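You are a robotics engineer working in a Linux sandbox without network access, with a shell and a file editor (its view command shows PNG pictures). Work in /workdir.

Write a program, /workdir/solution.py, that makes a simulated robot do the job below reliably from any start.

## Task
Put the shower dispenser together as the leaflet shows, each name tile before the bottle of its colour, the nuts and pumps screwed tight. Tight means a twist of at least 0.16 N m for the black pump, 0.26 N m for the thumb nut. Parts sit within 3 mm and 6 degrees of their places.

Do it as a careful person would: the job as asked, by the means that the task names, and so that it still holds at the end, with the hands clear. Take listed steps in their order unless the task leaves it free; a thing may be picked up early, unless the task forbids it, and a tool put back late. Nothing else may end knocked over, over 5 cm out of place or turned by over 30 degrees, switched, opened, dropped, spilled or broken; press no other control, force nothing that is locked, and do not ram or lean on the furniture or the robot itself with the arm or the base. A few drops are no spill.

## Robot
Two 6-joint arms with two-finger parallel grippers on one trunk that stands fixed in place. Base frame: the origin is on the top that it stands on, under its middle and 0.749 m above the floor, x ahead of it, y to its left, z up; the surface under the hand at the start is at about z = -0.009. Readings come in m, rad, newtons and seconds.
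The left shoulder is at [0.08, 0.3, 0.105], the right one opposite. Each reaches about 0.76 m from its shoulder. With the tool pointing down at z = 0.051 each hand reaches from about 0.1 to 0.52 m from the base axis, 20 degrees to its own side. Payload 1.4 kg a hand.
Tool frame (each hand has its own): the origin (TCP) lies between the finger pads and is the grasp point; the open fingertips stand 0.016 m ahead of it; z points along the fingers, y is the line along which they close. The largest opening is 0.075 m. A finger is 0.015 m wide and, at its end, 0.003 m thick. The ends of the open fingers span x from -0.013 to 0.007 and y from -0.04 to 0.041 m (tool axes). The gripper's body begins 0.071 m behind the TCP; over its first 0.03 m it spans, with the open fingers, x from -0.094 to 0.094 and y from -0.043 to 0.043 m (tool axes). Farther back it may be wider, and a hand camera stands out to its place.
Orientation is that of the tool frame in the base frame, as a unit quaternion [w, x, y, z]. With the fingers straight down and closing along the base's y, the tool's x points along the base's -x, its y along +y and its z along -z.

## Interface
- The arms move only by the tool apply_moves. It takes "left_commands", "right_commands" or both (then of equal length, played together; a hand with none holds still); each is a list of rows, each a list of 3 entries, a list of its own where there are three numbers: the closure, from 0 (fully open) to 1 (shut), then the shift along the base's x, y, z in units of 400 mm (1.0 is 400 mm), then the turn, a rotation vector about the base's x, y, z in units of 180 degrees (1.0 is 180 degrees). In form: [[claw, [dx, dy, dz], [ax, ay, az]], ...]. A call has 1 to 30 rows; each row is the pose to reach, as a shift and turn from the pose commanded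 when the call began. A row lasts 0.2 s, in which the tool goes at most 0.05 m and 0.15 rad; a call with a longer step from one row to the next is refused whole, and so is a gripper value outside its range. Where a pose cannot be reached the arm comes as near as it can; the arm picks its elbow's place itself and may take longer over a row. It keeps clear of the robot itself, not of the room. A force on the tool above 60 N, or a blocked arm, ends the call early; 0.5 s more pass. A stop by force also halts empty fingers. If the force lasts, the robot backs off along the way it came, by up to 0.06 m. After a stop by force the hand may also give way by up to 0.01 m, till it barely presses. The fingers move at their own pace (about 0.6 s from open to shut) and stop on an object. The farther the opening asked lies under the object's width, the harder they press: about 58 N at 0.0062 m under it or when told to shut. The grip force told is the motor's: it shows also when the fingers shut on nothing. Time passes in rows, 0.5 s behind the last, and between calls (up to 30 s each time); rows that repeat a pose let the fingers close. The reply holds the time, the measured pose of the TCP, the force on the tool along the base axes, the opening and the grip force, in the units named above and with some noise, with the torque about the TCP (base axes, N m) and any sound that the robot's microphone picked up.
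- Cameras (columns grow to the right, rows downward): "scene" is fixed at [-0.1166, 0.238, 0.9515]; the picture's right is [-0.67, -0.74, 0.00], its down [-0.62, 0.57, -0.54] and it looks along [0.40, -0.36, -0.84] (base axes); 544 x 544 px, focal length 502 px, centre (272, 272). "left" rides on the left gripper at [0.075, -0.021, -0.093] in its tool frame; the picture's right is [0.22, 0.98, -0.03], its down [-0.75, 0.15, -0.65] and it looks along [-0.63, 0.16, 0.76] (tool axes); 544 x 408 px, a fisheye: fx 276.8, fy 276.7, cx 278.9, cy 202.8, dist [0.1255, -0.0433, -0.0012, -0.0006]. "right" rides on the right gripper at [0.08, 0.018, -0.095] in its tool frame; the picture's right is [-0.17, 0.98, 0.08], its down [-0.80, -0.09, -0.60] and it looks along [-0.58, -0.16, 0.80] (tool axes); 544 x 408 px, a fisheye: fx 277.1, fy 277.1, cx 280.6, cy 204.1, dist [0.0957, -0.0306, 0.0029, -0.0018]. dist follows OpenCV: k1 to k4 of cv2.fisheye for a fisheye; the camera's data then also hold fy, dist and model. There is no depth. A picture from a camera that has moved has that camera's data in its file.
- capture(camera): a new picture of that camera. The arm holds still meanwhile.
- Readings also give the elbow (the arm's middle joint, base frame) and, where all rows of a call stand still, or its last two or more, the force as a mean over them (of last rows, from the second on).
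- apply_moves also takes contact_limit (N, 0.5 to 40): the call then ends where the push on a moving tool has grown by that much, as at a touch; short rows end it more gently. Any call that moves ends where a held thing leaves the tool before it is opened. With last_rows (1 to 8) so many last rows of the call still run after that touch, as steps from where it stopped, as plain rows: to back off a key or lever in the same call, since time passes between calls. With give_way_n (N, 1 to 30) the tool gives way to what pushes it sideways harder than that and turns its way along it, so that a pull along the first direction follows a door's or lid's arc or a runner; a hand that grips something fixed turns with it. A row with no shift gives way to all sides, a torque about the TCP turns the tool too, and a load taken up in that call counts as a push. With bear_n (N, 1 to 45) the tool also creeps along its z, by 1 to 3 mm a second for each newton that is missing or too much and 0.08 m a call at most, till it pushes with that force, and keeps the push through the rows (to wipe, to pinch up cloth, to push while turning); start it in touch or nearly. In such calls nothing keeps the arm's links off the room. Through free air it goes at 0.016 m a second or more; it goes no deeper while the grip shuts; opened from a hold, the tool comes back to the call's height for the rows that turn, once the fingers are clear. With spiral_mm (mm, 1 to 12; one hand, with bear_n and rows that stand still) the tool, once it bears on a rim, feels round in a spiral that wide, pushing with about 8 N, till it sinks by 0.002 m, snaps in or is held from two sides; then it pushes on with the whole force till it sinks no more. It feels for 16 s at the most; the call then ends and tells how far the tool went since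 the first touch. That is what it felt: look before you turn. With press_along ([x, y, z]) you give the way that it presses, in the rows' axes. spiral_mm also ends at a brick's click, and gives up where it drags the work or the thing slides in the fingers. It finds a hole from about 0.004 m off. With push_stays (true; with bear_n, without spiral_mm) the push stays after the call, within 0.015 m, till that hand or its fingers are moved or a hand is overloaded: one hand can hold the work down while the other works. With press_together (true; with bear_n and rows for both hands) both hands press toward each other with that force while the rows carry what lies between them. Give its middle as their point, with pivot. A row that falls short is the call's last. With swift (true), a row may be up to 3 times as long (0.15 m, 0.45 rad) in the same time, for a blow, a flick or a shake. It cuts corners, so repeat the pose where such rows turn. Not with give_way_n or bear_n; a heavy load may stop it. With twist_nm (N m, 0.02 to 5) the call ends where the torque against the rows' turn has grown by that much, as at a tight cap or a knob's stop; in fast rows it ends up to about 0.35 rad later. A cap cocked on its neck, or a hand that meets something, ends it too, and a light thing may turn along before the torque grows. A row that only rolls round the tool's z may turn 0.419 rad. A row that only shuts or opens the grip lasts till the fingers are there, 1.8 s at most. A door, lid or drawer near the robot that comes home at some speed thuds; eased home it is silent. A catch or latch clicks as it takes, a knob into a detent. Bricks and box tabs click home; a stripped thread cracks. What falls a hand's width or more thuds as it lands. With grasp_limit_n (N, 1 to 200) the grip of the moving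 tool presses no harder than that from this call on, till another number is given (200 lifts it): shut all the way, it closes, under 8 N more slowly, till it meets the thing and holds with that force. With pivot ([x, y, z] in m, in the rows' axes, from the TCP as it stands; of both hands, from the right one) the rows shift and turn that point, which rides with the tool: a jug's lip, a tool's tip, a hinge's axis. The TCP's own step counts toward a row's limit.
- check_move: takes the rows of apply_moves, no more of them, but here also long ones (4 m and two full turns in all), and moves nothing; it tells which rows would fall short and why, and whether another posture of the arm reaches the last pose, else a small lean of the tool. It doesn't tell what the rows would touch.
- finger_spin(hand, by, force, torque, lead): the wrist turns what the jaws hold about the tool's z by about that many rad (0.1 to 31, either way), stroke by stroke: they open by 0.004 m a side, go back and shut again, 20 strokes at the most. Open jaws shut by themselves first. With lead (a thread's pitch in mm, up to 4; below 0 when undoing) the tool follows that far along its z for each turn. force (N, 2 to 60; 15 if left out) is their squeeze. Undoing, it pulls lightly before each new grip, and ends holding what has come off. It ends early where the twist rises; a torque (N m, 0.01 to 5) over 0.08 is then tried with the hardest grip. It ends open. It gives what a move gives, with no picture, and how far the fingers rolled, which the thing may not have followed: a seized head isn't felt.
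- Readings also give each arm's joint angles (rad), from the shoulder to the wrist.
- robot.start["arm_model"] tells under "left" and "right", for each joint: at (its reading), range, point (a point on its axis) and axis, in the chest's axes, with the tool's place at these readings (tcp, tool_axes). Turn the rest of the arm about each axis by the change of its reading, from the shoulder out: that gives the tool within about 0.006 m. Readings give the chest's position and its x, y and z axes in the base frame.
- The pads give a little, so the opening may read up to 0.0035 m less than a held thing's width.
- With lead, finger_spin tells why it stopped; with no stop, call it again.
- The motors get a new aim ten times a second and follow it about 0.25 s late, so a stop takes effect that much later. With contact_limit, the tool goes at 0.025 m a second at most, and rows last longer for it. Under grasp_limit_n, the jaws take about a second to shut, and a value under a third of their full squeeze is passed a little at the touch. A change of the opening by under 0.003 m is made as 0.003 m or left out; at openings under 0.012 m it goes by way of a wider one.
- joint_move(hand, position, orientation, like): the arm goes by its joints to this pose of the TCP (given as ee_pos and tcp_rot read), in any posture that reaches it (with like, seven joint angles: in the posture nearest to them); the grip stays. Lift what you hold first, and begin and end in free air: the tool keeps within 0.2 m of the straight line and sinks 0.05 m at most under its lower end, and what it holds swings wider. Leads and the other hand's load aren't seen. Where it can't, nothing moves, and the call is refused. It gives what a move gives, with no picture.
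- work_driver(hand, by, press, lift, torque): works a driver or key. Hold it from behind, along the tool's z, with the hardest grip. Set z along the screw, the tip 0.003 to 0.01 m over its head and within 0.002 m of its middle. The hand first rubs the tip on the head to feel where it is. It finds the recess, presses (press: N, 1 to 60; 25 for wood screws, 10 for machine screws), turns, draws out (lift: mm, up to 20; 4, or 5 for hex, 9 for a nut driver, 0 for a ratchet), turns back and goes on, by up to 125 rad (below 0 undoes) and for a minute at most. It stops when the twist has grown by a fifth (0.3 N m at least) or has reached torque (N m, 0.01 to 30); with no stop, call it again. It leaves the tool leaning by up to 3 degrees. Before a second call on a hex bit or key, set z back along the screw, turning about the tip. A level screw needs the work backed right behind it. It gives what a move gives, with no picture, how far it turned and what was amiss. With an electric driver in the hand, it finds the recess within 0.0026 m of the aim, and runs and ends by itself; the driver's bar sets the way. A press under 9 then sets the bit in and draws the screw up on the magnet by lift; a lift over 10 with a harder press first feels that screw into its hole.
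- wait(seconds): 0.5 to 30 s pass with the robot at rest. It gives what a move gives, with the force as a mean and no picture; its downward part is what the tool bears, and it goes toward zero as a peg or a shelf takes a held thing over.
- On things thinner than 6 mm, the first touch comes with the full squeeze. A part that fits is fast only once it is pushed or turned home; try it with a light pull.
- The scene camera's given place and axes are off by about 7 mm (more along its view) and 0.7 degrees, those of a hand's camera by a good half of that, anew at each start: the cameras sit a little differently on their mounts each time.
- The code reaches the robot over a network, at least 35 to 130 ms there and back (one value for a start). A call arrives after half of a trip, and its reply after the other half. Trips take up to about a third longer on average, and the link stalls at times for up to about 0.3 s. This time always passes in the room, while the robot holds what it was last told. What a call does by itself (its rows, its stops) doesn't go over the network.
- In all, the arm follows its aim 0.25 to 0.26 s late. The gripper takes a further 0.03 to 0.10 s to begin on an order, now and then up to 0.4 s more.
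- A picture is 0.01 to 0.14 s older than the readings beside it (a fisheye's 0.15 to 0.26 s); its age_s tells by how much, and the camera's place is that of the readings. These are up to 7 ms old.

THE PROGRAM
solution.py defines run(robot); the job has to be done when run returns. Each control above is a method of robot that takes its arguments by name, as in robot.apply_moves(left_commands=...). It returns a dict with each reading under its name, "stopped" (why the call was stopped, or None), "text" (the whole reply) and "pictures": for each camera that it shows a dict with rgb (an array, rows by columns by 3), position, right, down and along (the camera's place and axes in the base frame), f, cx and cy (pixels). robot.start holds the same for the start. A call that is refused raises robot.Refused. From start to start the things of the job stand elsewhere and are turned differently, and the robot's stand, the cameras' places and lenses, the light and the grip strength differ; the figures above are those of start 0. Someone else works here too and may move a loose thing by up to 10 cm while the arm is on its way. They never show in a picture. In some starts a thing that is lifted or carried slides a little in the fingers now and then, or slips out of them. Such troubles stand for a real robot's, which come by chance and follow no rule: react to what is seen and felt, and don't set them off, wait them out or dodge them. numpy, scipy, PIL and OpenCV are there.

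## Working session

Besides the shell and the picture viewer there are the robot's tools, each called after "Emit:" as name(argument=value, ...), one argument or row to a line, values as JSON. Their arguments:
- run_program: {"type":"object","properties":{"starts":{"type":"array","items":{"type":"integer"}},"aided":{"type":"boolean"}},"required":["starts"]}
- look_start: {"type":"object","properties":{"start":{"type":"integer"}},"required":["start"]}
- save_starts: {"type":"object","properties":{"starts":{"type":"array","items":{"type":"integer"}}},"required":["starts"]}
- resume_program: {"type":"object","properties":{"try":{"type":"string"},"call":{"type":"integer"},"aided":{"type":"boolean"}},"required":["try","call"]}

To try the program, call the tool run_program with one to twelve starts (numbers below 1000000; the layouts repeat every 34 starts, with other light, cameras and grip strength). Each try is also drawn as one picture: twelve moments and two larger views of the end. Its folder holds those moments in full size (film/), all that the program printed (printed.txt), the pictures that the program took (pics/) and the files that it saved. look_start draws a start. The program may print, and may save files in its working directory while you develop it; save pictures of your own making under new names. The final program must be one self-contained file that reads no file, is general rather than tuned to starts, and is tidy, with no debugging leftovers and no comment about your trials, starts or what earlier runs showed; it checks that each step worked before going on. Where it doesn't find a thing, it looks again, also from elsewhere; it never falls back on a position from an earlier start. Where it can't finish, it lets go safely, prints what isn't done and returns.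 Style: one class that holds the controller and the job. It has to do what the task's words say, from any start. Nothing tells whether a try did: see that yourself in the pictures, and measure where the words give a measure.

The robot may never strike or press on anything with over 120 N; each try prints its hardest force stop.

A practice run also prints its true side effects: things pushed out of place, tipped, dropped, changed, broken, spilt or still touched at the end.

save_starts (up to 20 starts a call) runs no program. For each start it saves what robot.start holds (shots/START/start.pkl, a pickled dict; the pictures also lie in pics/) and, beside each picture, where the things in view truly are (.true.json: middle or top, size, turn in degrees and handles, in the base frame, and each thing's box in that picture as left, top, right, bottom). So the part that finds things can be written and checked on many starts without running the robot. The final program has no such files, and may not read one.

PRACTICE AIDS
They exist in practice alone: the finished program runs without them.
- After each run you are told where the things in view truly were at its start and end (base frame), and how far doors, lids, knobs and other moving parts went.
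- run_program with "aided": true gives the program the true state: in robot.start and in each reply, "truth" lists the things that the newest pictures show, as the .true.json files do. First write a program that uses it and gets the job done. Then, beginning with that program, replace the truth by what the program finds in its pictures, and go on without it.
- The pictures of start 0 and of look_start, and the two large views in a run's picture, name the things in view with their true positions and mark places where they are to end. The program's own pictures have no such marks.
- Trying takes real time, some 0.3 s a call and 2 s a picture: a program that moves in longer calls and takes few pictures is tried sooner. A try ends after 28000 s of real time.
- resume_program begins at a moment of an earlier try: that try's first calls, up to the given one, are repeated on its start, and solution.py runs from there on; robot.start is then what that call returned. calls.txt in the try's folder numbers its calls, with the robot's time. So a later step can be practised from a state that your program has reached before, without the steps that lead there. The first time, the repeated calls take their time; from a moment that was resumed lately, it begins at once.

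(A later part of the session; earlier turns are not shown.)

```bash
cd /workdir; cat src/70_handling.py src/80_job.py
```

```text
    # ------------------------------------------------------------ handling

    def take(self, move):
        """Grip the part after a last look at it."""
        arm, part, back = move.arm, move.part, shift(z=-GRIPS[move.part.kind].back)
        self.move, part.inspected = move, False
        if np.isinf(move.cost):
            raise RuntimeError("the %s is out of reach" % part.kind)
        self.open_to(arm, move.width + SPARE)
        self.travel(arm, joint_angles(arm.base, part.pose @ move.grip @ back))
        views = [self.look(arm)]
        if part.seat is not None:
            self.set_stand(self.see_stand(views, False))
            part.pose = self.see_seated(views, part, 0.001)
        elif (shows(views[0], part, self.besides(part))
              and self.refit(views, part, (0.008, 0.004, 0.002)) < 0.7 * STOCK[part.kind][1]):
            raise RuntimeError("the %s is not where it was" % part.kind)
        move.origin, goal = part.pose, part.pose @ move.grip
        self.settle(arm, goal @ back, 0.002)
        self.glide(arm, goal)
        self.settle(arm, goal)
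        if length(gap(arm.tool, goal)[:3]) > 0.005:
            self.glide(arm, goal @ back)
            raise RuntimeError("something keeps the fingers from the %s" % part.kind)
        if part.kind == "tile" and abs(part.pose[2, 1]) > 0.9:
            tips = carry(arm.tool[None], finger_balls(arm.opening))[0]
            self.dip(arm, (tips[:, 2] - tips[:, 3]).min() - centre_of(part)[2] + 0.006)
        slack = gap(invert(move.grip), invert(arm.tool) @ part.pose) * [1, 0, 1, 0, 1, 0]
        arm.part, arm.width, arm.grasp = part, move.width, invert(nudge(invert(move.grip), slack))
        self.open_to(arm, 0)
        self.check_grip(arm)

    def holds(self, arm):
        return -min(0.005, 0.8 * arm.width) < arm.opening - arm.width < 0.003

    def check_grip(self, arm):
        if not self.holds(arm):
            raise RuntimeError("the %s is not in the fingers as it should be" % arm.part.kind)

    def edge_away(self, arm, goal):
        """Glide toward the goal as far as the arm reaches and comes no nearer to anything than it should."""
        q = np.r_[[arm.q], joint_angles(arm.base, between(arm.tool, goal, 0.008))]
        free = self.clearances(arm, q, self.besides(arm.part))
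        fine = (self.room(arm, q) > -0.06) & (free > np.minimum(free[0], 0) - 0.004).all(1)
        if fine[1]:
            self.follow(arm, q[1:][np.logical_and.accumulate(fine[1:])])

    def let_go(self, arm):
        part, arm.part = arm.part, None
        self.open_to(arm, max(arm.width, arm.opening) + SPARE)
        self.edge_away(arm, arm.tool @ shift(z=-GRIPS[part.kind].back))

    def see_held(self, arm, views, anew=True):
        """Correct the held part's pose in the fingers; anew, also where it has clearly slid or swung between them."""
        self.check_grip(arm)
        part, axes, blockers = arm.part, arm.tool[:3, :3], self.besides(arm.part)
        steps = np.kron(np.eye(2), axes)
        steps[:3, 3:] = np.cross(axes.T, part.pose[:3, 3] - arm.tool[:3, 3]).T
        lone = sum(shows(view, part, blockers) for view in views) < 2
        wobble = {"bottle": 0.01 * (not lone), "tile": 0.03}.get(part.kind, 0.01)
        spread = steps * [0.001, 0.0005, 0.001, wobble, 0.02, wobble]
        slides = {(x, 0, z, 0, 0, 0): 1.6 for x in (0, -4, 4, -8, 8) for z in (0, -4, 4, 8)}
        slides |= {(0, 0, 0, 0, swing, 0): 1.6 for swing in (-12, -8, -4, 4, 8, 12)}
        slides |= {(*-sunk * axes[2] * [1, 0, 1], 0, 0, 0): min(sunk, 1)
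                   for sunk in np.arange(0, min(21, 300 * part.shape.radius), 4)}
        fits = [(fit_outline(views, part.shape, nudge(part.pose, spread @ slide), spread, (0.004, 0.002, 0.001),
                             blockers, 0.02), doubt) for slide, doubt in slides.items() if anew or not doubt]
        best = fits[np.argmax([fit.share - doubt * (0.8 / (fit.count + 1) ** 0.5 + 0.13 * lone)
                               for fit, doubt in fits])][0]
        part.pose, arm.grasp = best.pose, invert(best.pose) @ arm.tool
        return best.share

    def put_down(self, arm, spot):
        """Set the held part on the table; if it is left to tip over, it has to be found anew."""
        part = arm.part
        self.travel(arm, joint_angles(arm.base, shift(z=LIFT) @ spot @ arm.grasp))
        if part.kind != "pump":
            self.see_held(arm, [self.look(arm)])
        self.glide(arm, shift(z=-0.002) @ spot @ arm.grasp, 0.005)
        self.settle(arm, shift(z=-0.002) @ spot @ arm.grasp, 0.002)
        self.let_go(arm)
        part.pose = spot
        if spot[2, 2] < -0.2:
            self.things = self.besides(part)

    def watch(self, arm, level):
        """Bring the other hand's camera to where it sees the held part from the side, down to this level."""
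        part, hand, (_, across, ahead, place) = arm.part, hand_of(arm), arm.tool[:3].T
        point, marks = 0.3 * place + 0.7 * apply(part.pose, level * Z)[0], apply(part.pose, part.shape.edges[::9, :3])

        def dislike(ways):
            seen = np.mean([~hidden_by(hand.shape, hand.pose, mark, point + 0.2 * ways, 0.001) for mark in marks], 0)
            return -4 * np.abs(ways @ across) - ways @ ahead - 25 * np.minimum(seen, 0.3)

        _, other, q = self.viewpoint(self.other(arm), point, 0.18 - level / 2, dislike, self.besides(part))
        self.open_to(other, 0.013)
        with contextlib.suppress(RuntimeError):
            self.travel(other, q)

    def sight(self, arm, seat, anew=True):
        """Look at the held part and the stand together, with the other hand too if that stands by.

        For a pump, the stand counts as being where its bottle is. A round part's seat turns with the part.
        """
        on_bottle, grasp = arm.part.kind == "pump", arm.grasp
        views = [self.look(eye) for eye in (arm, self.other(arm)) if not self.parked(eye)]
        self.set_stand(self.see_stand(views[:1], not on_bottle))
        for view in views[1:]:
            view.pose = self.stand.pose @ invert(self.see_stand([view], not on_bottle)) @ view.pose
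        self.see_held(arm, views, anew)
        if arm.part.kind in THREADS:
            seat[:] = seat @ turn("z", yaw_of(grasp @ invert(arm.grasp)))
        if on_bottle:
            bottle = min(self.fitted("bottle"), key=lambda bottle: abs(bottle.seat[0, 3] - seat[0, 3]))
            self.set_stand(self.see_seated(views, bottle, 0.0003) @ invert(bottle.seat))

    def height_over(self, arm, seat):
        return (invert(self.stand.pose) @ arm.part.pose - seat)[2, 3]

    def hover(self, arm, aim, level, tolerance):
        """Hold the part where a short dip brings it to the aim, most exactly so at this level of the part.

        What the shoulder alone can make good counts little.
        """
        goal, point = self.stand.pose @ aim @ arm.grasp, apply(invert(arm.grasp), level * Z)[0]
        q = joint_angles(arm.base, goal)
        if not self.room(arm, q) > -0.04:
            raise RuntimeError("the seat is out of reach with this grip")
        sweep = jacobian(arm.base, q, apply(goal, point)[0])[:3, 1]
        q[1] += (0.002 + 4 * tolerance) / sweep[2]
        weights = np.diag([1, 1, 0.25, 0.02, 0.02, GRIPS[arm.part.kind].lever])
        weights[:2, 2] = -sweep[:2] / sweep[2]
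        goal = tool_pose(arm.base, q)
        self.settle(arm, goal, tolerance, point, weights)
        if length((apply(goal, point) - apply(arm.tool, point))[0] * [1, 1, 0.5]) > 0.0075:
            raise RuntimeError("something keeps the %s from its place" % arm.part.kind)

    def peck(self, arm, seat, mouth, level, play):
        """Dip the part at the mouth, each time a little farther aside, until it goes in; says whether it did."""
        inside = max(mouth - 0.004, mouth / 2)
        for n in range(8):
            aside = 0.55 * play * n ** 0.5 * np.exp(2.4j * n)
            askew = turn("z", 2 * DEG * np.sin(2.1 * n) * (n > 1 and arm.part.kind == "tile"))
            self.sight(arm, seat)
            self.hover(arm, shift(aside.real, aside.imag, mouth) @ seat @ askew, level, 0.4 * play)
            self.dip(arm, max(self.height_over(arm, seat) - mouth, 0) + 0.004)
            if self.height_over(arm, seat) > mouth - 0.001:
                self.dip(arm, 0.006)
            for _ in range(3):
                before = self.height_over(arm, seat)
                if before > inside - 0.002:
                    self.glide(arm, shift(z=-min(mouth, 0.007) - 0.002) @ arm.tool, 0.003)
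                if self.height_over(arm, seat) > before - 0.0018:
                    break
            if self.height_over(arm, seat) < inside + 0.002:
                self.sight(arm, seat, False)
                if self.height_over(arm, seat) < inside:
                    return True
            top = max(self.height_over(arm, seat), mouth)
            self.glide(arm, self.stand.pose @ shift(z=top + 0.009) @ seat @ arm.grasp, 0.005)
        return False

    def lower(self, arm, seat, height):
        """Lower the part bit by bit to this height over its seat, as long as it follows."""
        before = np.inf
        while height + 0.001 < self.height_over(arm, seat) < before - 0.002:
            before = self.height_over(arm, seat)
            self.glide(arm, self.stand.pose @ shift(z=max(before - 0.016, height)) @ seat @ arm.grasp, 0.005)

    def insert(self, arm, seat):
        """Aim the part by sight and work it down into its seat; says whether it got there."""
        for n, (mouth, level, play) in enumerate(self.scale * np.array(GRIPS[arm.part.kind].mouths)):
            if n:
                self.park(self.other(arm))
                self.lower(arm, seat, mouth + 0.006)
                if self.height_over(arm, seat) > mouth + 0.015:
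                    return False
            self.watch(arm, level)
            if not n:
                self.sight(arm, seat)
                self.hover(arm, shift(z=mouth) @ seat, level, 0.0012)
            if not self.peck(arm, seat, mouth, level, play):
                return False
        self.lower(arm, seat, -0.002)
        return self.height_over(arm, seat) < 0.005 and length(gap(self.stand.pose @ seat, arm.part.pose)[:2]) < 0.005

    def withdraw(self, arm, seat):
        """Raise the held part out of its seat; says whether it is clear of it."""
        for _ in range(4):
            depth = rise_of(arm.part, self.scale) - self.height_over(arm, seat)
            if depth < 0.005 or length(gap(self.stand.pose @ seat, arm.part.pose)[:2]) > 0.03:
                return True
            self.edge_away(arm, shift(z=depth + 0.003) @ arm.tool)
        return False

    def fit(self, arm, seat):
        """Carry the held part to its seat, put it in and see that it is there."""
        part, rise = arm.part, shift(z=rise_of(arm.part, self.scale))
        self.travel(arm, joint_angles(arm.base, rise @ self.stand.pose @ seat @ arm.grasp))
        for _ in range(3):
            if self.insert(arm, seat):
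                self.let_go(arm)
                part.seat = upright(seat)
                return self.confirm(part)
            self.withdraw(arm, seat)
        raise RuntimeError("the %s does not go in" % part.kind)

    def fit_at_seat(self, views, part):
        """The best fit of a part that should be in its seat but may have stuck beside the mouth."""
        stuck = turn("z", np.arange(6))[:, :3, 0] * 0.004 + GRIPS[part.kind].mouths[-1][0] * Z
        fits = [fit_outline(views, part.shape, shift(*offset) @ part.pose, flat(0.002, 0.03, up, 0.02),
                            (0.004, 0.003, 0.002), self.besides(part))
                for offsets, up in (([0 * Z], 0.0005), (stuck, 0.003)) for offset in offsets]
        return max(fits, key=lambda fit: fit.share + 0.05 * (fit is fits[0]))

    def confirm(self, part):
        """Check that the part sits in its seat; if it doesn't, it counts as loose again unless it is screwed fast."""
        views = []
        for _ in range(2):
            top = apply(self.stand.pose @ part.seat, part.shape.high * Z)[0]
            views += self.look_at(top, 0.13 + part.shape.radius, 2, part)
            self.set_stand(self.see_stand(views))
            fit = self.fit_at_seat(views, part)
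            miss, part.pose = gap(part.pose, fit.pose), fit.pose
            if fit.share > 0.7 * STOCK[part.kind][1] and length(miss[:3]) < 0.004 and length(miss[3:5]) < 6 * DEG:
                if part.kind == "pump":
                    nozzle = yaw_of(invert(self.stand.pose) @ best_roll(views, part, self.besides(part)))
                    part.seat = shift(*part.seat[:3, 3]) @ turn("z", nozzle)
                return self.set_stand(self.stand.pose)
        if not (part.tight and part.turned):
            part.seat, part.turned = None, 0.0
        raise RuntimeError("the %s does not sit in its place" % part.kind)

    def stroke(self, move):
        """Grip the seated part, turn it clockwise and let go; says whether the twist that it needs was reached."""
        arm, part, thread = move.arm, move.part, THREADS[move.part.kind]
        self.take(move)
        start, axis = arm.tool, shift(*part.pose[:3, 3])
        angles = np.linspace(0, move.angle, int(move.angle / thread.pace) + 2)[:30]
        aims = joint_angles(arm.base, axis @ turn("z", -angles) @ invert(axis) @ start)
        aims = aims[np.logical_and.accumulate(self.room(arm, aims) > -0.03)]
        if len(aims) < 2:
            raise RuntimeError("the wrist can't turn the %s from here" % part.kind)
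        lead = 0.8 * lead_for(arm, aims[1:], np.tanh(np.diff(aims, axis=0) / 0.0033))
        resisted = self.send(arm, aims[1:] + lead, twist_nm=TWIST_MARGIN * thread.torque)
        turned = (0.5 - yaw_of(arm.tool @ invert(start))) % (2 * np.pi) - 0.5
        shares = np.minimum([part.turned, part.turned + turned], 2 * np.pi * thread.turns) / (2 * np.pi * thread.turns)
        part.seat = part.seat @ self.scaled(0, 0, thread.travel * (shares[0] - shares[1]))
        part.seat = part.seat @ turn("z", -turned * (part.kind == "pump"))
        part.turned += turned
        self.let_go(arm)
        self.set_stand(self.stand.pose)
        return resisted

    def screw(self, part):
        """Turn the seated part until it has run down its thread and has twice resisted with the twist asked for."""
        run_down, resisted = 2 * np.pi * THREADS[part.kind].turns, 0
        move = self.plan_stroke(part, 8)
        for _ in range(60):
            resisted = (resisted + 1) * self.stroke(move)
            if resisted > 1 or part.turned > run_down + 4 * np.pi * (len(part.failures) + 1):
                break
            if part.kind == "pump":
                move = self.plan_stroke(part, 2 if resisted else 8)
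        part.tight = resisted > 1 and (part.turned > 0.7 * run_down or len(part.failures) > 2)
        self.confirm(part)
        if not part.tight:
            raise RuntimeError("the %s does not come tight as it should" % part.kind)
    # ------------------------------------------------------------ the steps

    def choices(self, kind):
        """The loose parts of this kind, each with the seat that it would go to next."""
        seats = [self.scaled(*place) for place in SEATS[kind]]
        if kind in COLOURED:
            by_colour = sorted(self.all_of(kind), key=lambda part: part.redness)
            return [(part, seats[place]) for part, place in zip(by_colour, self.order) if part.seat is None]
        empty = [seat for seat in seats if all(abs(part.seat[0, 3] - seat[0, 3]) > 0.01 for part in self.fitted(kind))]
        return [(part, seat) for part in self.loose(kind) for seat in empty[:1 if len(empty) > 2 else 2]]

    def left_to_do(self, kind):
        return len(SEATS[kind]) - sum(part.tight for part in self.fitted(kind))

    def pumps_in_the_way(self, move):
        """The pumps that have to go aside before this move: from behind the stand, or from a nut."""
        kind, near = move.part.kind, np.r_[centre_of(move.part), 0.03][None, None]
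        return [pump for pump in self.loose("pump") if len(pump.failures) < 4
                and (kind == "bottle" and self.behind_stand(centre_of(pump))
                     or kind == "nut" and move.cost > 12 and clearance(near, pump) < 0)]

    def advance(self, kind):
        """Do the next thing for the parts of this kind."""
        for part in self.fitted(kind):
            if not part.tight:
                return self.screw(part)
        self.locate(kind)
        for part, seat in self.choices(kind):
            miss = invert(self.stand.pose @ seat) @ part.pose
            if length(miss[:3, 3]) < 0.004 and miss[2, 2] > 0.99:
                part.seat = seat @ turn("z", yaw_of(miss))
                return self.confirm(part)
        move = min((self.plan(part, seat) for part, seat in self.choices(kind)), key=lambda move: move.cost)
        if self.pumps_in_the_way(move):
            self.locate("pump")
            for pump in self.pumps_in_the_way(move)[:1]:
                move = self.plan(pump, self.scaled(*SEATS["pump"][0]), True)
        self.take(move)
        self.glide(move.arm, shift(z=LIFT) @ move.arm.tool)
        for place in SEATS[move.part.kind]:
            self.withdraw(move.arm, self.scaled(*place))
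        if move.spot is None:
            return self.fit(move.arm, move.seat)
        return self.put_down(move.arm, move.spot)

    def free_hands(self):
        """Put down what a hand still carries, on the table or in its seat; forget the place of what it has lost."""
        move = self.move
        if not (move and move.arm.part):
            return
        arm, part = move.arm, move.part
        lifted = part.seat is None and length(gap(move.origin, part.pose)[:3]) > 0.008
        if lifted and not self.holds(arm):
            self.things = self.besides(part)
        elif lifted and self.withdraw(arm, move.seat):
            spots = np.r_[[move.origin], self.free_spots(part, move.origin)]
            costs = self.access(arm, part, spots @ arm.grasp, arm.width, LIFT) + self.random.random(len(spots))
            self.put_down(arm, spots[np.argmin(np.r_[99, costs[1:]])])
        elif lifted:
            self.lower(arm, move.seat, 0)
        if arm.part:
            self.let_go(arm)

    def complete(self, kind):
        """Fit all parts of this kind, taking up the work anew after each mishap."""
        mishaps, upset = 0, False
        for _ in range(40):
            if not self.left_to_do(kind):
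                return
            try:
                if upset:
                    self.free_hands()
                    self.relocate_stand()
                upset, self.move = False, None
                self.advance(kind)
            except (RuntimeError, self.robot.Refused) as mishap:
                print("Mishap:", mishap)
                mishaps, upset = mishaps + (1 if self.move else 4), True
                if self.move:
                    self.move.part.failures.append((self.move.arm, self.move.arm.tool))
                if mishaps > 11:
                    break
        raise RuntimeError("giving up on the %ss" % kind)

    def run(self):
        """Do the job, leave the hands clear and say what isn't done."""
        steps = [self.take_stock] + [functools.partial(self.complete, kind) for kind in SEATS]
        for stage in (steps, [self.free_hands], *([functools.partial(self.park, arm)] for arm in self.arms)):
            try:
                for step in stage:
                    step()
            except (RuntimeError, self.robot.Refused) as reason:
                print("Stopped:", reason)
        undone = ["%d x %s" % (self.left_to_do(kind), kind) for kind in SEATS if self.left_to_do(kind)]
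        print("Not done: " + ", ".join(undone) if undone else "The dispenser is assembled.")


def run(robot):
    DispenserAssembly(robot).run()
```

```bash
cd /workdir; cat src/40_finding.py src/60_seeing.py
```

```text
# ---------------------------------------------------------------- finding things

def flat(across, turning, up=0.0005, tipping=0.0):
    """Spread of a pose for fit_outline."""
    return np.diag([across, across, up, tipping, tipping, turning])


def paint(mask, points, value):
    """Fill the points' hull in a mask of the table map."""
    cells = (points[:, 1::-1] - [MAP_Y[0], MAP_X[0]]) / CELL
    cv2.fillConvexPoly(mask, cv2.convexHull(cells.astype(np.int32)), value)


def bare_area(table, things):
    """A mask of the map: the table less what stands on it."""
    area = np.full((len(MAP_X), len(MAP_Y)), table is None, np.uint8)
    if table:
        paint(area, corners_of(table)[0], 1)
    for corners in itertools.chain(*map(corners_of, things)):
        if corners[:, 2].min() < 0.02 and corners[:, 2].max() > 0.0135:
            paint(area, corners, 0)
    return cv2.erode(area, np.ones((5, 5), np.uint8))


def raised_areas(things):
    """For the height of each upper face of the things, a mask of the map."""
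    areas = {}
    for corners in itertools.chain(*map(corners_of, things)):
        if np.ptp(corners[:, :2], axis=0).min() > 0.021:
            paint(areas.setdefault(round(corners[:, 2].max(), 3), 0 * bare_area(None, [])), corners, 1)
    return areas


def mosaic(views, height, blockers):
    """The detail of all views, laid over each other on the table map raised to the given height."""
    total = np.zeros((len(MAP_X), len(MAP_Y), 3), np.float32)
    count = np.zeros(total.shape[:2], np.float32)
    solids = [corners for thing in blockers for corners in corners_of(thing) if corners[:, 2].max() > height + 0.02]
    for view in views:
        pixels, seen = map_pixels(view, height)
        eye = view.pose[:3, 3]
        for corners in solids:
            drop = np.clip(eye[2] - corners[:, 2:], 0.05, eye[2] - height)
            paint(seen, eye + (corners - eye) * (eye[2] - height) / drop, 0)
        detail = np.log(view.rgb + np.float32(15))
        detail -= cv2.blur(detail, (31, 31))
        cv2.accumulate(sample(detail, pixels), total, seen)
        count += seen
    return total / (count[..., None] + 1)


def peaks_of(scores, count):
    """Rows and columns of the highest scores that lie apart."""
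    for _ in range(count):
        cell = cv2.minMaxLoc(scores)[3]
        cv2.circle(scores, cell, 10, 0, -1)
        yield cell[::-1]


def plan_view(shape, rest):
    """Height of the resting shape's main outline from above, and its points, directions and contrasts."""
    above = Record(pose=shift(0.01, 0.02, 20) @ turn("x", np.pi), focal=1, centre=1, bend=[1], free=np.ones((3, 3)),
                   blockers=[])
    trace = outline(above, shape, rest)
    points = apply(rest, trace.points)
    level = np.abs(points[:, 2] - points[:, 2:]) < 0.009
    chosen = np.flatnonzero(level[level.sum(1).argmax()])
    chosen = chosen[np.linspace(0, len(chosen) - 1, min(len(chosen), 60)).astype(int)]
    directions = np.arctan2(-trace.normals[chosen, 1], trace.normals[chosen, 0])
    return points[chosen, 2].mean(), points[chosen], directions, trace.contrast[chosen]


def likely_poses(views, shape, rest, yaws, area, blockers, count):
    """The poses on the table, within the area (a mask of the map), that fit the pictures best."""
    height, points, directions, contrasts = plan_view(shape, rest)
    detail = mosaic(views, height, blockers)
    along_x, along_y = (cv2.Sobel(detail, -1, dx, 1 - dx, scale=0.25) for dx in (0, 1))
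    rows, columns = np.nonzero(area)
    top, bottom, left, right = rows.min(), rows.max() + 1, columns.min(), columns.max() + 1
    pad = int(length(points).max() / CELL) + 2

    @functools.cache
    def response(sector, contrast):
        cosine, sine = math.cos(sector * np.pi / 8), math.sin(sector * np.pi / 8)
        across, along = cosine * along_x + sine * along_y, cosine * along_y - sine * along_x
        if any(contrast):
            across, along = (cv2.transform(slope, -np.array([contrast])) for slope in (across, along))
        else:
            across, along = (np.sqrt(cv2.transform(slope ** 2, np.ones((1, 3)))) for slope in (across, along))
        strength = cv2.dilate(np.maximum(across - np.abs(along), 0), None) ** 2
        return np.pad((255 * strength / (strength + 0.07 ** 2)).astype(np.uint8), pad)

    best = np.zeros((bottom - top, right - left), np.float32)
    best_yaw = np.zeros_like(best)
    sides = (directions * 2 / np.pi).round().astype(int) % 4
    for yaw in np.arange(*yaws, 2.5 / pad):
        cells = (apply(turn("z", yaw), points)[:, :2] / CELL).round().astype(int) + pad
        sectors = ((directions + yaw) * 8 / np.pi).round() % np.where(contrasts.any(1), 16, 8)
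        sums = [np.full(best.shape, 1 + 40 * n, np.uint16) for n in np.bincount(sides)]
        for (i, j), side, sector, contrast in zip(cells, sides, sectors, contrasts):
            sums[side] += response(sector, tuple(contrast))[top + i:bottom + i, left + j:right + j]
        score = np.prod(sums, 0, np.float32)
        best_yaw[score > best] = yaw
        np.maximum(best, score, out=best)
    best *= area[top:bottom, left:right]
    return [shift(MAP_X[top + i], MAP_Y[left + j]) @ turn("z", float(best_yaw[i, j])) @ rest
            for i, j in peaks_of(best, count)]


def poses_by_darkness(views, shape, rest, yaws, area, blockers, count):
    """The like for a black thing: its first solid lies on one of the darkest spots, and all turns are tried."""
    darkness = -cv2.GaussianBlur(mosaic(views, rest[2, 3], blockers).max(-1), (0, 0), 3) * area
    for i, j in peaks_of(darkness, count):
        poses = shift(MAP_X[i], MAP_Y[j]) @ turn("z", np.arange(*yaws, 0.26)) @ rest @ shift(*-shape.solids[0, :3])
        near = best_views(views, Record(shape=shape, pose=poses[0]), blockers, 5)
        yield max((fit_outline(near, shape, pose, flat(0.004, 0.15, 0.003, 0.1), (0.008, 0.005), blockers)
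                   for pose in poses), key=lambda fit: fit.share).pose


def shows(view, thing, blockers):
    return len(outline(view, thing.shape, thing.pose, blockers).points) > 10


def best_views(views, thing, blockers, count=7):
    """The views that show most of the thing from nearby."""
    points = apply(thing.pose, thing.shape.edges[::9, :3])
    worth = [in_sight(v, points, blockers).mean() / length(v.pose[:3, 3] - centre_of(thing)) for v in views]
    return [views[n] for n in np.argsort(worth)[::-1][:count] if worth[n]]


def fit_leaflet(views, table, blockers):
    """The best fit of the leaflet, which stands in the far half of the table."""
    guesses = [make_thing("leaflet", table.pose @ shift(x, y, 0.007) @ turn("x", LEAFLET_SLOPE))
               for x, y in zip(*grid(np.linspace(-0.18, 0.18, 7), (0.1, 0.15, 0.2, 0.25)))]
    return max((fit_outline(best_views(views, guess, blockers), guess.shape, guess.pose, flat(0.04, 0.15, 0.002, 0.005),
                            (0.06, 0.04, 0.03, 0.02, 0.01, 0.006), blockers, 0.05) for guess in guesses),
               key=lambda fit: fit.share)


def best_roll(views, thing, blockers):
    """The thing's pose, turned about its own axis to where it fits the views best."""
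    poses = thing.pose @ turn("z", np.arange(0, 360, 12) * DEG)
    return max(poses, key=lambda pose: sum((agreement(outline(v, thing.shape, pose, blockers)) - 0.25).sum()
                                           for v in views))


def colours_at(views, points, blockers):
    seen = [sample(view.rgb, project(view, points))[in_sight(view, points, blockers)] for view in views]
    return np.vstack(seen + [(0, 0, 0)]) + 3.0


def name_up(views, tile, blockers):
    """The pose of a tile that lies flat, turned round if its lettering is not in its upper half."""
    stripes = np.linspace((-0.7, 1, 0), (0.7, 1, 0), 9) + np.outer((0.26, 0.5, 0.74), Z)[:, None]
    low, middle, high = (colours_at(views, apply(tile.pose, s * tile.shape.high), blockers).mean() for s in stripes)
    turned = abs(low - middle) > abs(high - middle)
    return tile.pose @ shift(z=tile.shape.high[2] * turned) @ turn("y", np.pi * turned)


def boss_down(views, nut, blockers):
    """The pose of a nut that lies on a face, turned over if its hole is seen on top of the boss."""
    poses = [nut.pose, nut.pose @ shift(z=2 * nut.shape.solids[0, 2]) @ turn("x", np.pi)]
    traces = [[outline(view, nut.shape, pose, blockers) for view in views] for pose in poses]
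    found = [sum(agreement(trace) @ (trace.contrast == DARK).all(1) for trace in row) for row in traces]
    return poses[int(found[1] > 1.5 * found[0] + 3)]


def redness_at(views, points, blockers):
    """A number that is high for orange, near zero for cream and low for teal."""
    red, green, _ = colours_at(views, points, blockers).T
    return np.median(np.log(red / green))


def redness_of(views, thing, blockers):
    points = thing.shape.centre + np.array([(-0.4, 0, 0.2), (0, 0, 0.25), (0.4, 0, 0.2)]) * thing.shape.high
    return redness_at(views, apply(thing.pose, points), blockers)


def colour_order(views, leaflet, blockers):
    """For teal, cream and orange, the place (0 to 2 from the left) that step 2 of the leaflet gives it."""
    spots = apply(leaflet.pose, LEAFLET_BOTTLES * leaflet.shape.high)
    return np.argsort([redness_at(views, spot[None], blockers) for spot in spots])
    # ------------------------------------------------------------ seeing

    def look(self, arm):
        """A picture from the hand's camera, with the camera's true pose."""
        view = make_view(self.robot.capture(camera=arm.name)["pictures"][arm.name])
        view.arm, view.opening, view.reading, view.pose = arm, arm.opening, arm.reading, arm.tool @ arm.camera
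        view.terms = error_terms(arm.reading, arm.heading)
        view.free, view.blockers = free_mask(view), [hand_of(self.other(arm))]
        return view

    def viewpoint(self, arm, point, distance, dislike, blockers):
        """Cost and joint angles of a good place to see the point from; dislike rates the directions from it."""
        around, tilt, far, roll, up, aside = self.random.uniform(
            (-np.pi, 0.1, 0.85, -np.pi, -0.45, -0.4), (np.pi, 1.3, 1.6, np.pi, -0.15, 0.4), (2500, 6)).T
        cameras = (shift(*point) @ turn("z", around) @ turn("y", tilt + np.pi) @ shift(z=-far * distance)
                   @ turn("z", roll) @ turn("x", up) @ turn("y", aside))
        q = joint_angles(arm.base, cameras @ invert(arm.camera))
        cost = far + dislike(unit(cameras[:, :3, 3] - point)) + 0.1 * length(q - arm.q)
        for thing in blockers:
            cost += 2 * hidden_by(thing.shape, thing.pose, point, cameras[:, :3, 3], 0.003)
        fit = np.flatnonzero((self.room(arm, q) > 0) & (np.abs(q[:, 0]) < 1.7))
        fit = fit[self.clearances(arm, q[fit], self.things).min(1) > 0.03]
        return min(((cost[n], arm, q[n]) for n in fit), key=lambda option: option[0], default=(np.inf, arm, PARKED))

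    def look_at(self, point, distance, count, excepted=None, arms=None):
        """Pictures of the point from different sides."""
        views = []

        def dislike(ways):
            return (np.arccos(ways[:, 2]) - 0.5) ** 2 + sum(
                np.maximum(0.7 - length(ways - unit(view.pose[:3, 3] - point)), 0) for view in views)

        for _ in range(count):
            options = [self.viewpoint(arm, point, distance, dislike, self.besides(excepted))
                       for arm in arms or self.arms]
            _, arm, q = min(options, key=lambda option: option[0] + 0.4 * self.parked(option[1]))
            with contextlib.suppress(RuntimeError):
                self.travel(arm, q)
                views.append(self.look(arm))
        return views

    def survey(self, views):
        """Add pictures of the table from high up, from all postures that the walls allow and that are new."""
        for arm in self.arms:
            for q in (np.r_[swing, posture] for posture, swings in SURVEY for swing in swings):
                options = q + arm.trim[:6] - np.outer(np.arange(0, 0.6, 0.1), [arm.side, 0, 0, 0, 0, 0])
                for q in options[self.clearances(arm, options, self.things).min(1) > 0.025][:1]:
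                    if all(view.arm is not arm or length(view.reading - q) > 0.3 for view in views):
                        self.travel(arm, q)
                        if arm.opening > 0.016:
                            self.open_to(arm, 0.013)
                        views.append(self.look(arm))

    def refit(self, views, thing, reaches=(0.006, 0.004, 0.003)):
        """Correct the pose of a thing that lies loose, and say what share of its outline is there.

        A single view changes the pose only a little, unless it shows clearly that the thing has moved.
        """
        blockers = self.besides(thing)
        views = best_views(views, thing, blockers)
        if len(views) > 1:
            up = {"pump": 0.003, "bar": 0.003, "tile": 0, "tile holder": 0}.get(thing.kind, 0.001)
            spread = flat(reaches[0], 0.15, up, 0.12 if thing.kind == "pump" else 0.005)
            fit = fit_outline(views, thing.shape, thing.pose, spread, reaches, blockers)
            if thing.kind in ("pump", "bottle") and fit.share > 0.25:
                thing.pose = fit.pose
                fit = fit_outline(views, thing.shape, best_roll(views, thing, blockers), spread, reaches, blockers)
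        else:
            near, far = (fit_outline(views, thing.shape, thing.pose, spread, reaches, blockers)
                         for spread in (flat(0.002, 0.003), flat(reaches[0], 0.15)))
            fit = far if far.share > near.share + 0.2 else near
        thing.pose = fit.pose
        if thing.kind == "pump" and len(views) > 1:
            return min(fit.share, fit.marked_share)
        return max(fit.share, (fit.share + fit.marked_share) / 2 * (thing.kind == "bottle"))

    def measure_stand(self, views, stand, reaches):
        """Correct the stand's pose and size, and say what share of its outline is there."""
        blockers = self.besides(stand)
        fit = fit_outline(best_views(views, stand, blockers, 12), stand.shape, stand.pose, flat(0.005, 0.05),
                          reaches, blockers, 0.05)
        stand.pose, stand.shape = fit.pose, make_shape([(stand.shape.solids, stand.shape.edges)], fit.factor)
        return fit.share

    def all_of(self, *kinds):
        return [thing for thing in self.things if thing.kind in kinds]

    def missing(self, kind):
        return STOCK[kind][0] - len(self.all_of(kind))

    def adopt(self, views, kind, poses):
        """Add things of this kind near those of the poses that the views bear out."""
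        guesses = [make_thing(kind, pose, self.scale) for pose in poses]
        shares = [self.refit(views, guess) for guess in guesses]
        for share, guess in sorted(zip(shares, guesses), key=lambda pair: -pair[0]):
            core = np.r_[corners_of(guess)[0].mean(0), 0][None, None]
            taken = any(clearance(core, thing)[0] < 0.013 * (thing.kind == kind) - 0.005 for thing in self.things)
            if share > STOCK[kind][1] and self.missing(kind) and not taken:
                guess.redness = redness_of(best_views(views, guess, self.things), guess, self.things)
                if kind not in COLOURED or all(abs(twin.redness - guess.redness) > 0.15 for twin in self.all_of(kind)):
                    self.things.append(guess)

    def search(self, views, kind, ways=1, raised=False):
        """Look through the views for what is missing of this kind, lying in its usual way or in more ways.

        It is sought on the table or, raised, on top of other things and in its seats.
        """
        holders = self.all_of("tile holder") * (kind == "tile")
        poses = [holder.pose @ self.scaled(x, 0, 0.0057) for holder in holders for x in PLACES]
        if self.missing(kind):
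            shape, count = make_thing(kind, None, self.scale).shape, 2 if raised else 8
            finders = [(likely_poses, count * self.missing(kind))] + [(poses_by_darkness, count)] * (kind == "pump")
            floors = {0: bare_area(self.table, self.things)}
            if raised:
                floors = raised_areas(self.all_of("stand", "pump holder", "tile holder", "bar", "bottle"))
                poses += [self.stand.pose @ self.scaled(*place) for place in SEATS[kind]]
            for rest in rests_of(kind, self.scale)[:ways * (ways > 1 or not holders)]:
                for (height, area), (finder, count) in itertools.product(floors.items(), finders):
                    poses += finder(views, shape, shift(z=height) @ rest, (0, 2 * np.pi), area, self.things, count)
            self.adopt(views, kind, poses)

    def scaled(self, x, y, z):
        return shift(x * self.scale, y * self.scale, z * self.scale)

    def find_stand(self, views):
        """Find the stand, and round it the table and the room that the arms may use."""
        self.things = robot_fixtures(self.arms)
        area = bare_area(None, self.things)
        guesses = [make_thing("stand", pose, scale) for scale in (0.95, 1.05) for pose in likely_poses(
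            views, make_thing("stand", None, scale).shape, shift(), FACING, area, self.things, 2)]
        shares = [self.measure_stand(views, guess, (0.012, 0.006, 0.004, 0.003)) for guess in guesses]
        if max(shares) < STOCK["stand"][1]:
            raise RuntimeError("the stand is not to be seen")
        self.stand, self.table = guesses[np.argmax(shares)], make_thing("table", None)
        area = np.hypot(MAP_X[:, None] - self.stand.pose[0, 3], MAP_Y - self.stand.pose[1, 3]) < 0.1
        self.table.pose = likely_poses(views, self.table.shape, shift(), FACING, area, self.things, 1)[0]
        self.things += [self.stand, make_thing("walls", self.table.pose)]

    def recalibrate(self, views):
        calibrate(self.arms, views, (8, 3))
        self.read(self.reply)
        self.measure_stand(views, self.stand, (0.008, 0.004, 0.002, 0.002))
        self.scale = self.stand.shape.radius / make_thing("stand", None).shape.radius

    def take_stock(self):
        """Calibrate the arms, read the leaflet and find all things."""
        sides = [box((0, side * 1.59, 0), (2, 2, 2), 9) for side in (1, -1)]
        self.things, views = robot_fixtures(self.arms) + [make_thing("walls", shift(), pieces=sides)], []
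        for arm in self.arms:
            path = np.array([arm.q, arm.q, arm.q, PARKED])
            path[1:3, 1:4] = (0, 1.3, 1.45), PARKED[1:4]
            self.follow(arm, subdivide(path, 0.04))
        self.survey(views)
        calibrate(self.arms, views, (32, 10))
        self.read(self.reply)
        self.find_stand(views)
        self.survey(views)
        self.recalibrate(views)
        fit = fit_leaflet(views, self.table, self.things)
        leaflet = make_thing("leaflet", fit.pose, fit.factor)
        self.order = colour_order(best_views(views, leaflet, self.things), leaflet, self.things)
        self.things.append(leaflet)
        for kind in STOCK:
            self.search(views, kind, 1 + (kind == "pump holder"))
        self.things += [make_thing("bar rest", shift(*bar.pose[:2, 3]) @ turn("z", yaw_of(bar.pose)), self.scale)
                        for bar in self.all_of("bar")]
        for arm in self.arms[::-1]:
            for swing, reach in ((0.3, 0.3), (-0.2, 0.42), (-0.8, 0.42), (-0.9, 0.25)):
                spot = arm.base @ turn("z", swing * arm.side) @ shift(reach, 0, -0.1)
                views += self.look_at(spot[:3, 3], 0.2, 2, arms=[arm])
        self.recalibrate(views)
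        for thing in self.besides(self.stand):
            if thing.kind in STOCK:
                thing.shape = make_thing(thing.kind, None, self.scale).shape
                self.refit(views, thing, (0.008, 0.004, 0.003))
        for kind in STOCK:
            self.search(views, kind, 2)

    def loose(self, kind):
        return [thing for thing in self.all_of(kind) if thing.seat is None]

    def fitted(self, *kinds):
        return [thing for thing in self.all_of(*kinds) if thing.seat is not None]

    def inspect(self, kind, views):
        """Look closely at the loose parts of this kind whose poses are in doubt, and forget those that aren't there."""
        for part in self.loose(kind):
            if not part.inspected:
                close = self.look_at(centre_of(part), 0.14 + part.shape.radius, 3, part)
                self.refit(close, part, (0.008, 0.005))
                together = self.refit(close, part, (0.005, 0.003, 0.002))
                singly = [fit_outline([view], part.shape, part.pose, flat(0.002, 0, 0.002), (0.003, 0.002),
                                      self.besides(part)).share for view in close]
                part.inspected = max(together + 0.03, sum(singly) / 3 - 0.1) > STOCK[kind][1]
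                if kind == "tile" and part.pose[2, 2] < 0.5:
                    part.pose = name_up(close, part, self.besides(part))
                if kind == "nut" and part.pose[2, 2] > 0.5:
                    part.pose = boss_down(close, part, self.besides(part))
                if not part.inspected:
                    self.things, views[:] = self.besides(part), close

    def locate(self, kind):
        """Make sure where the parts of this kind are; seek missing ones nearby, then from above, then from low down."""
        views = []
        self.inspect(kind, views)
        for stage in (0, 1, 2, 3, 2, 3)[not views:]:
            if not self.missing(kind) or (stage and self.loose(kind) and kind in THREADS):
                return
            if stage:
                self.survey(views)
            spots = [centre_of(thing) for thing in self.all_of("pump holder") + [self.stand]] * (stage == 2)
            spots += list(self.random.uniform((0.05, -0.65, 0), (0.6, 0.65, 0), (8 * (stage > 2), 3)))
            for spot in spots:
                views += self.look_at(spot * [1, 1, 0] + 0.02 * Z, 0.27, 5 if stage == 2 else 2)
            for raised in (False, True):
                self.search(views, kind, 2, raised)
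            self.inspect(kind, views)
        if self.missing(kind):
            raise RuntimeError("a %s is nowhere to be seen" % kind)

    def fit_stand(self, views, pose, reaches):
        """The fit of the stand, together with the bottles and the bar in it, near this pose."""
        parts = self.fitted("bottle", "bar")
        shape = make_shape([moved(self.stand.shape, 0 * Z)] + [moved(part.shape, part.seat[:3, 3]) for part in parts])
        level = shift(*pose[:2, 3]) @ turn("z", yaw_of(pose))
        return fit_outline(views, shape, level, flat(reaches[0] / 3, 2 * reaches[0], 0.001, 0.002), reaches,
                           self.besides(self.stand, *parts))

    def see_stand(self, views, alone=True):
        """The stand's pose as the views show it; in the end by its outline alone, since the parts in it have play."""
        near, far = (self.fit_stand(views, self.stand.pose, first + (0.006, 0.003, 0.002, 0.001))
                     for first in ((), (0.018, 0.012, 0.008)))
        fit = far if far.share > near.share + 0.15 else near
        if fit.count > 80 and fit.share < 0.2:
            raise RuntimeError("the stand is not where it was")
        return fit_outline(views, self.stand.shape, fit.pose, alone * flat(0.0007, 0.003, 0), (0.002, 0.001),
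                           self.besides(self.stand)).pose

    def see_seated(self, views, part, up):
        """The pose of a part in the stand, within the play that it has there."""
        return fit_outline(views, part.shape, part.pose, flat(0.001, 0, up), (0.002, 0.001), self.besides(part)).pose

    def set_stand(self, pose):
        self.stand.pose = pose
        for part in self.fitted(*SEATS):
            part.pose = pose @ part.seat

    def relocate_stand(self):
        """Find the stand again, in case that it has been moved."""
        views, reaches = self.look_at(centre_of(self.stand), 0.3, 4, self.stand), (0.02, 0.012, 0.006, 0.003)
        fit = self.fit_stand(views, self.stand.pose, reaches)
        if fit.share < 0.45:
            self.survey(views)
            others = self.besides(self.stand, *self.fitted(*SEATS))
            poses = likely_poses(views, self.stand.shape, shift(), FACING, bare_area(self.table, others), others, 6)
            fit = max(fit, *(self.fit_stand(views, pose, reaches) for pose in poses), key=lambda fit: fit.share)
        self.set_stand(fit.pose)
```

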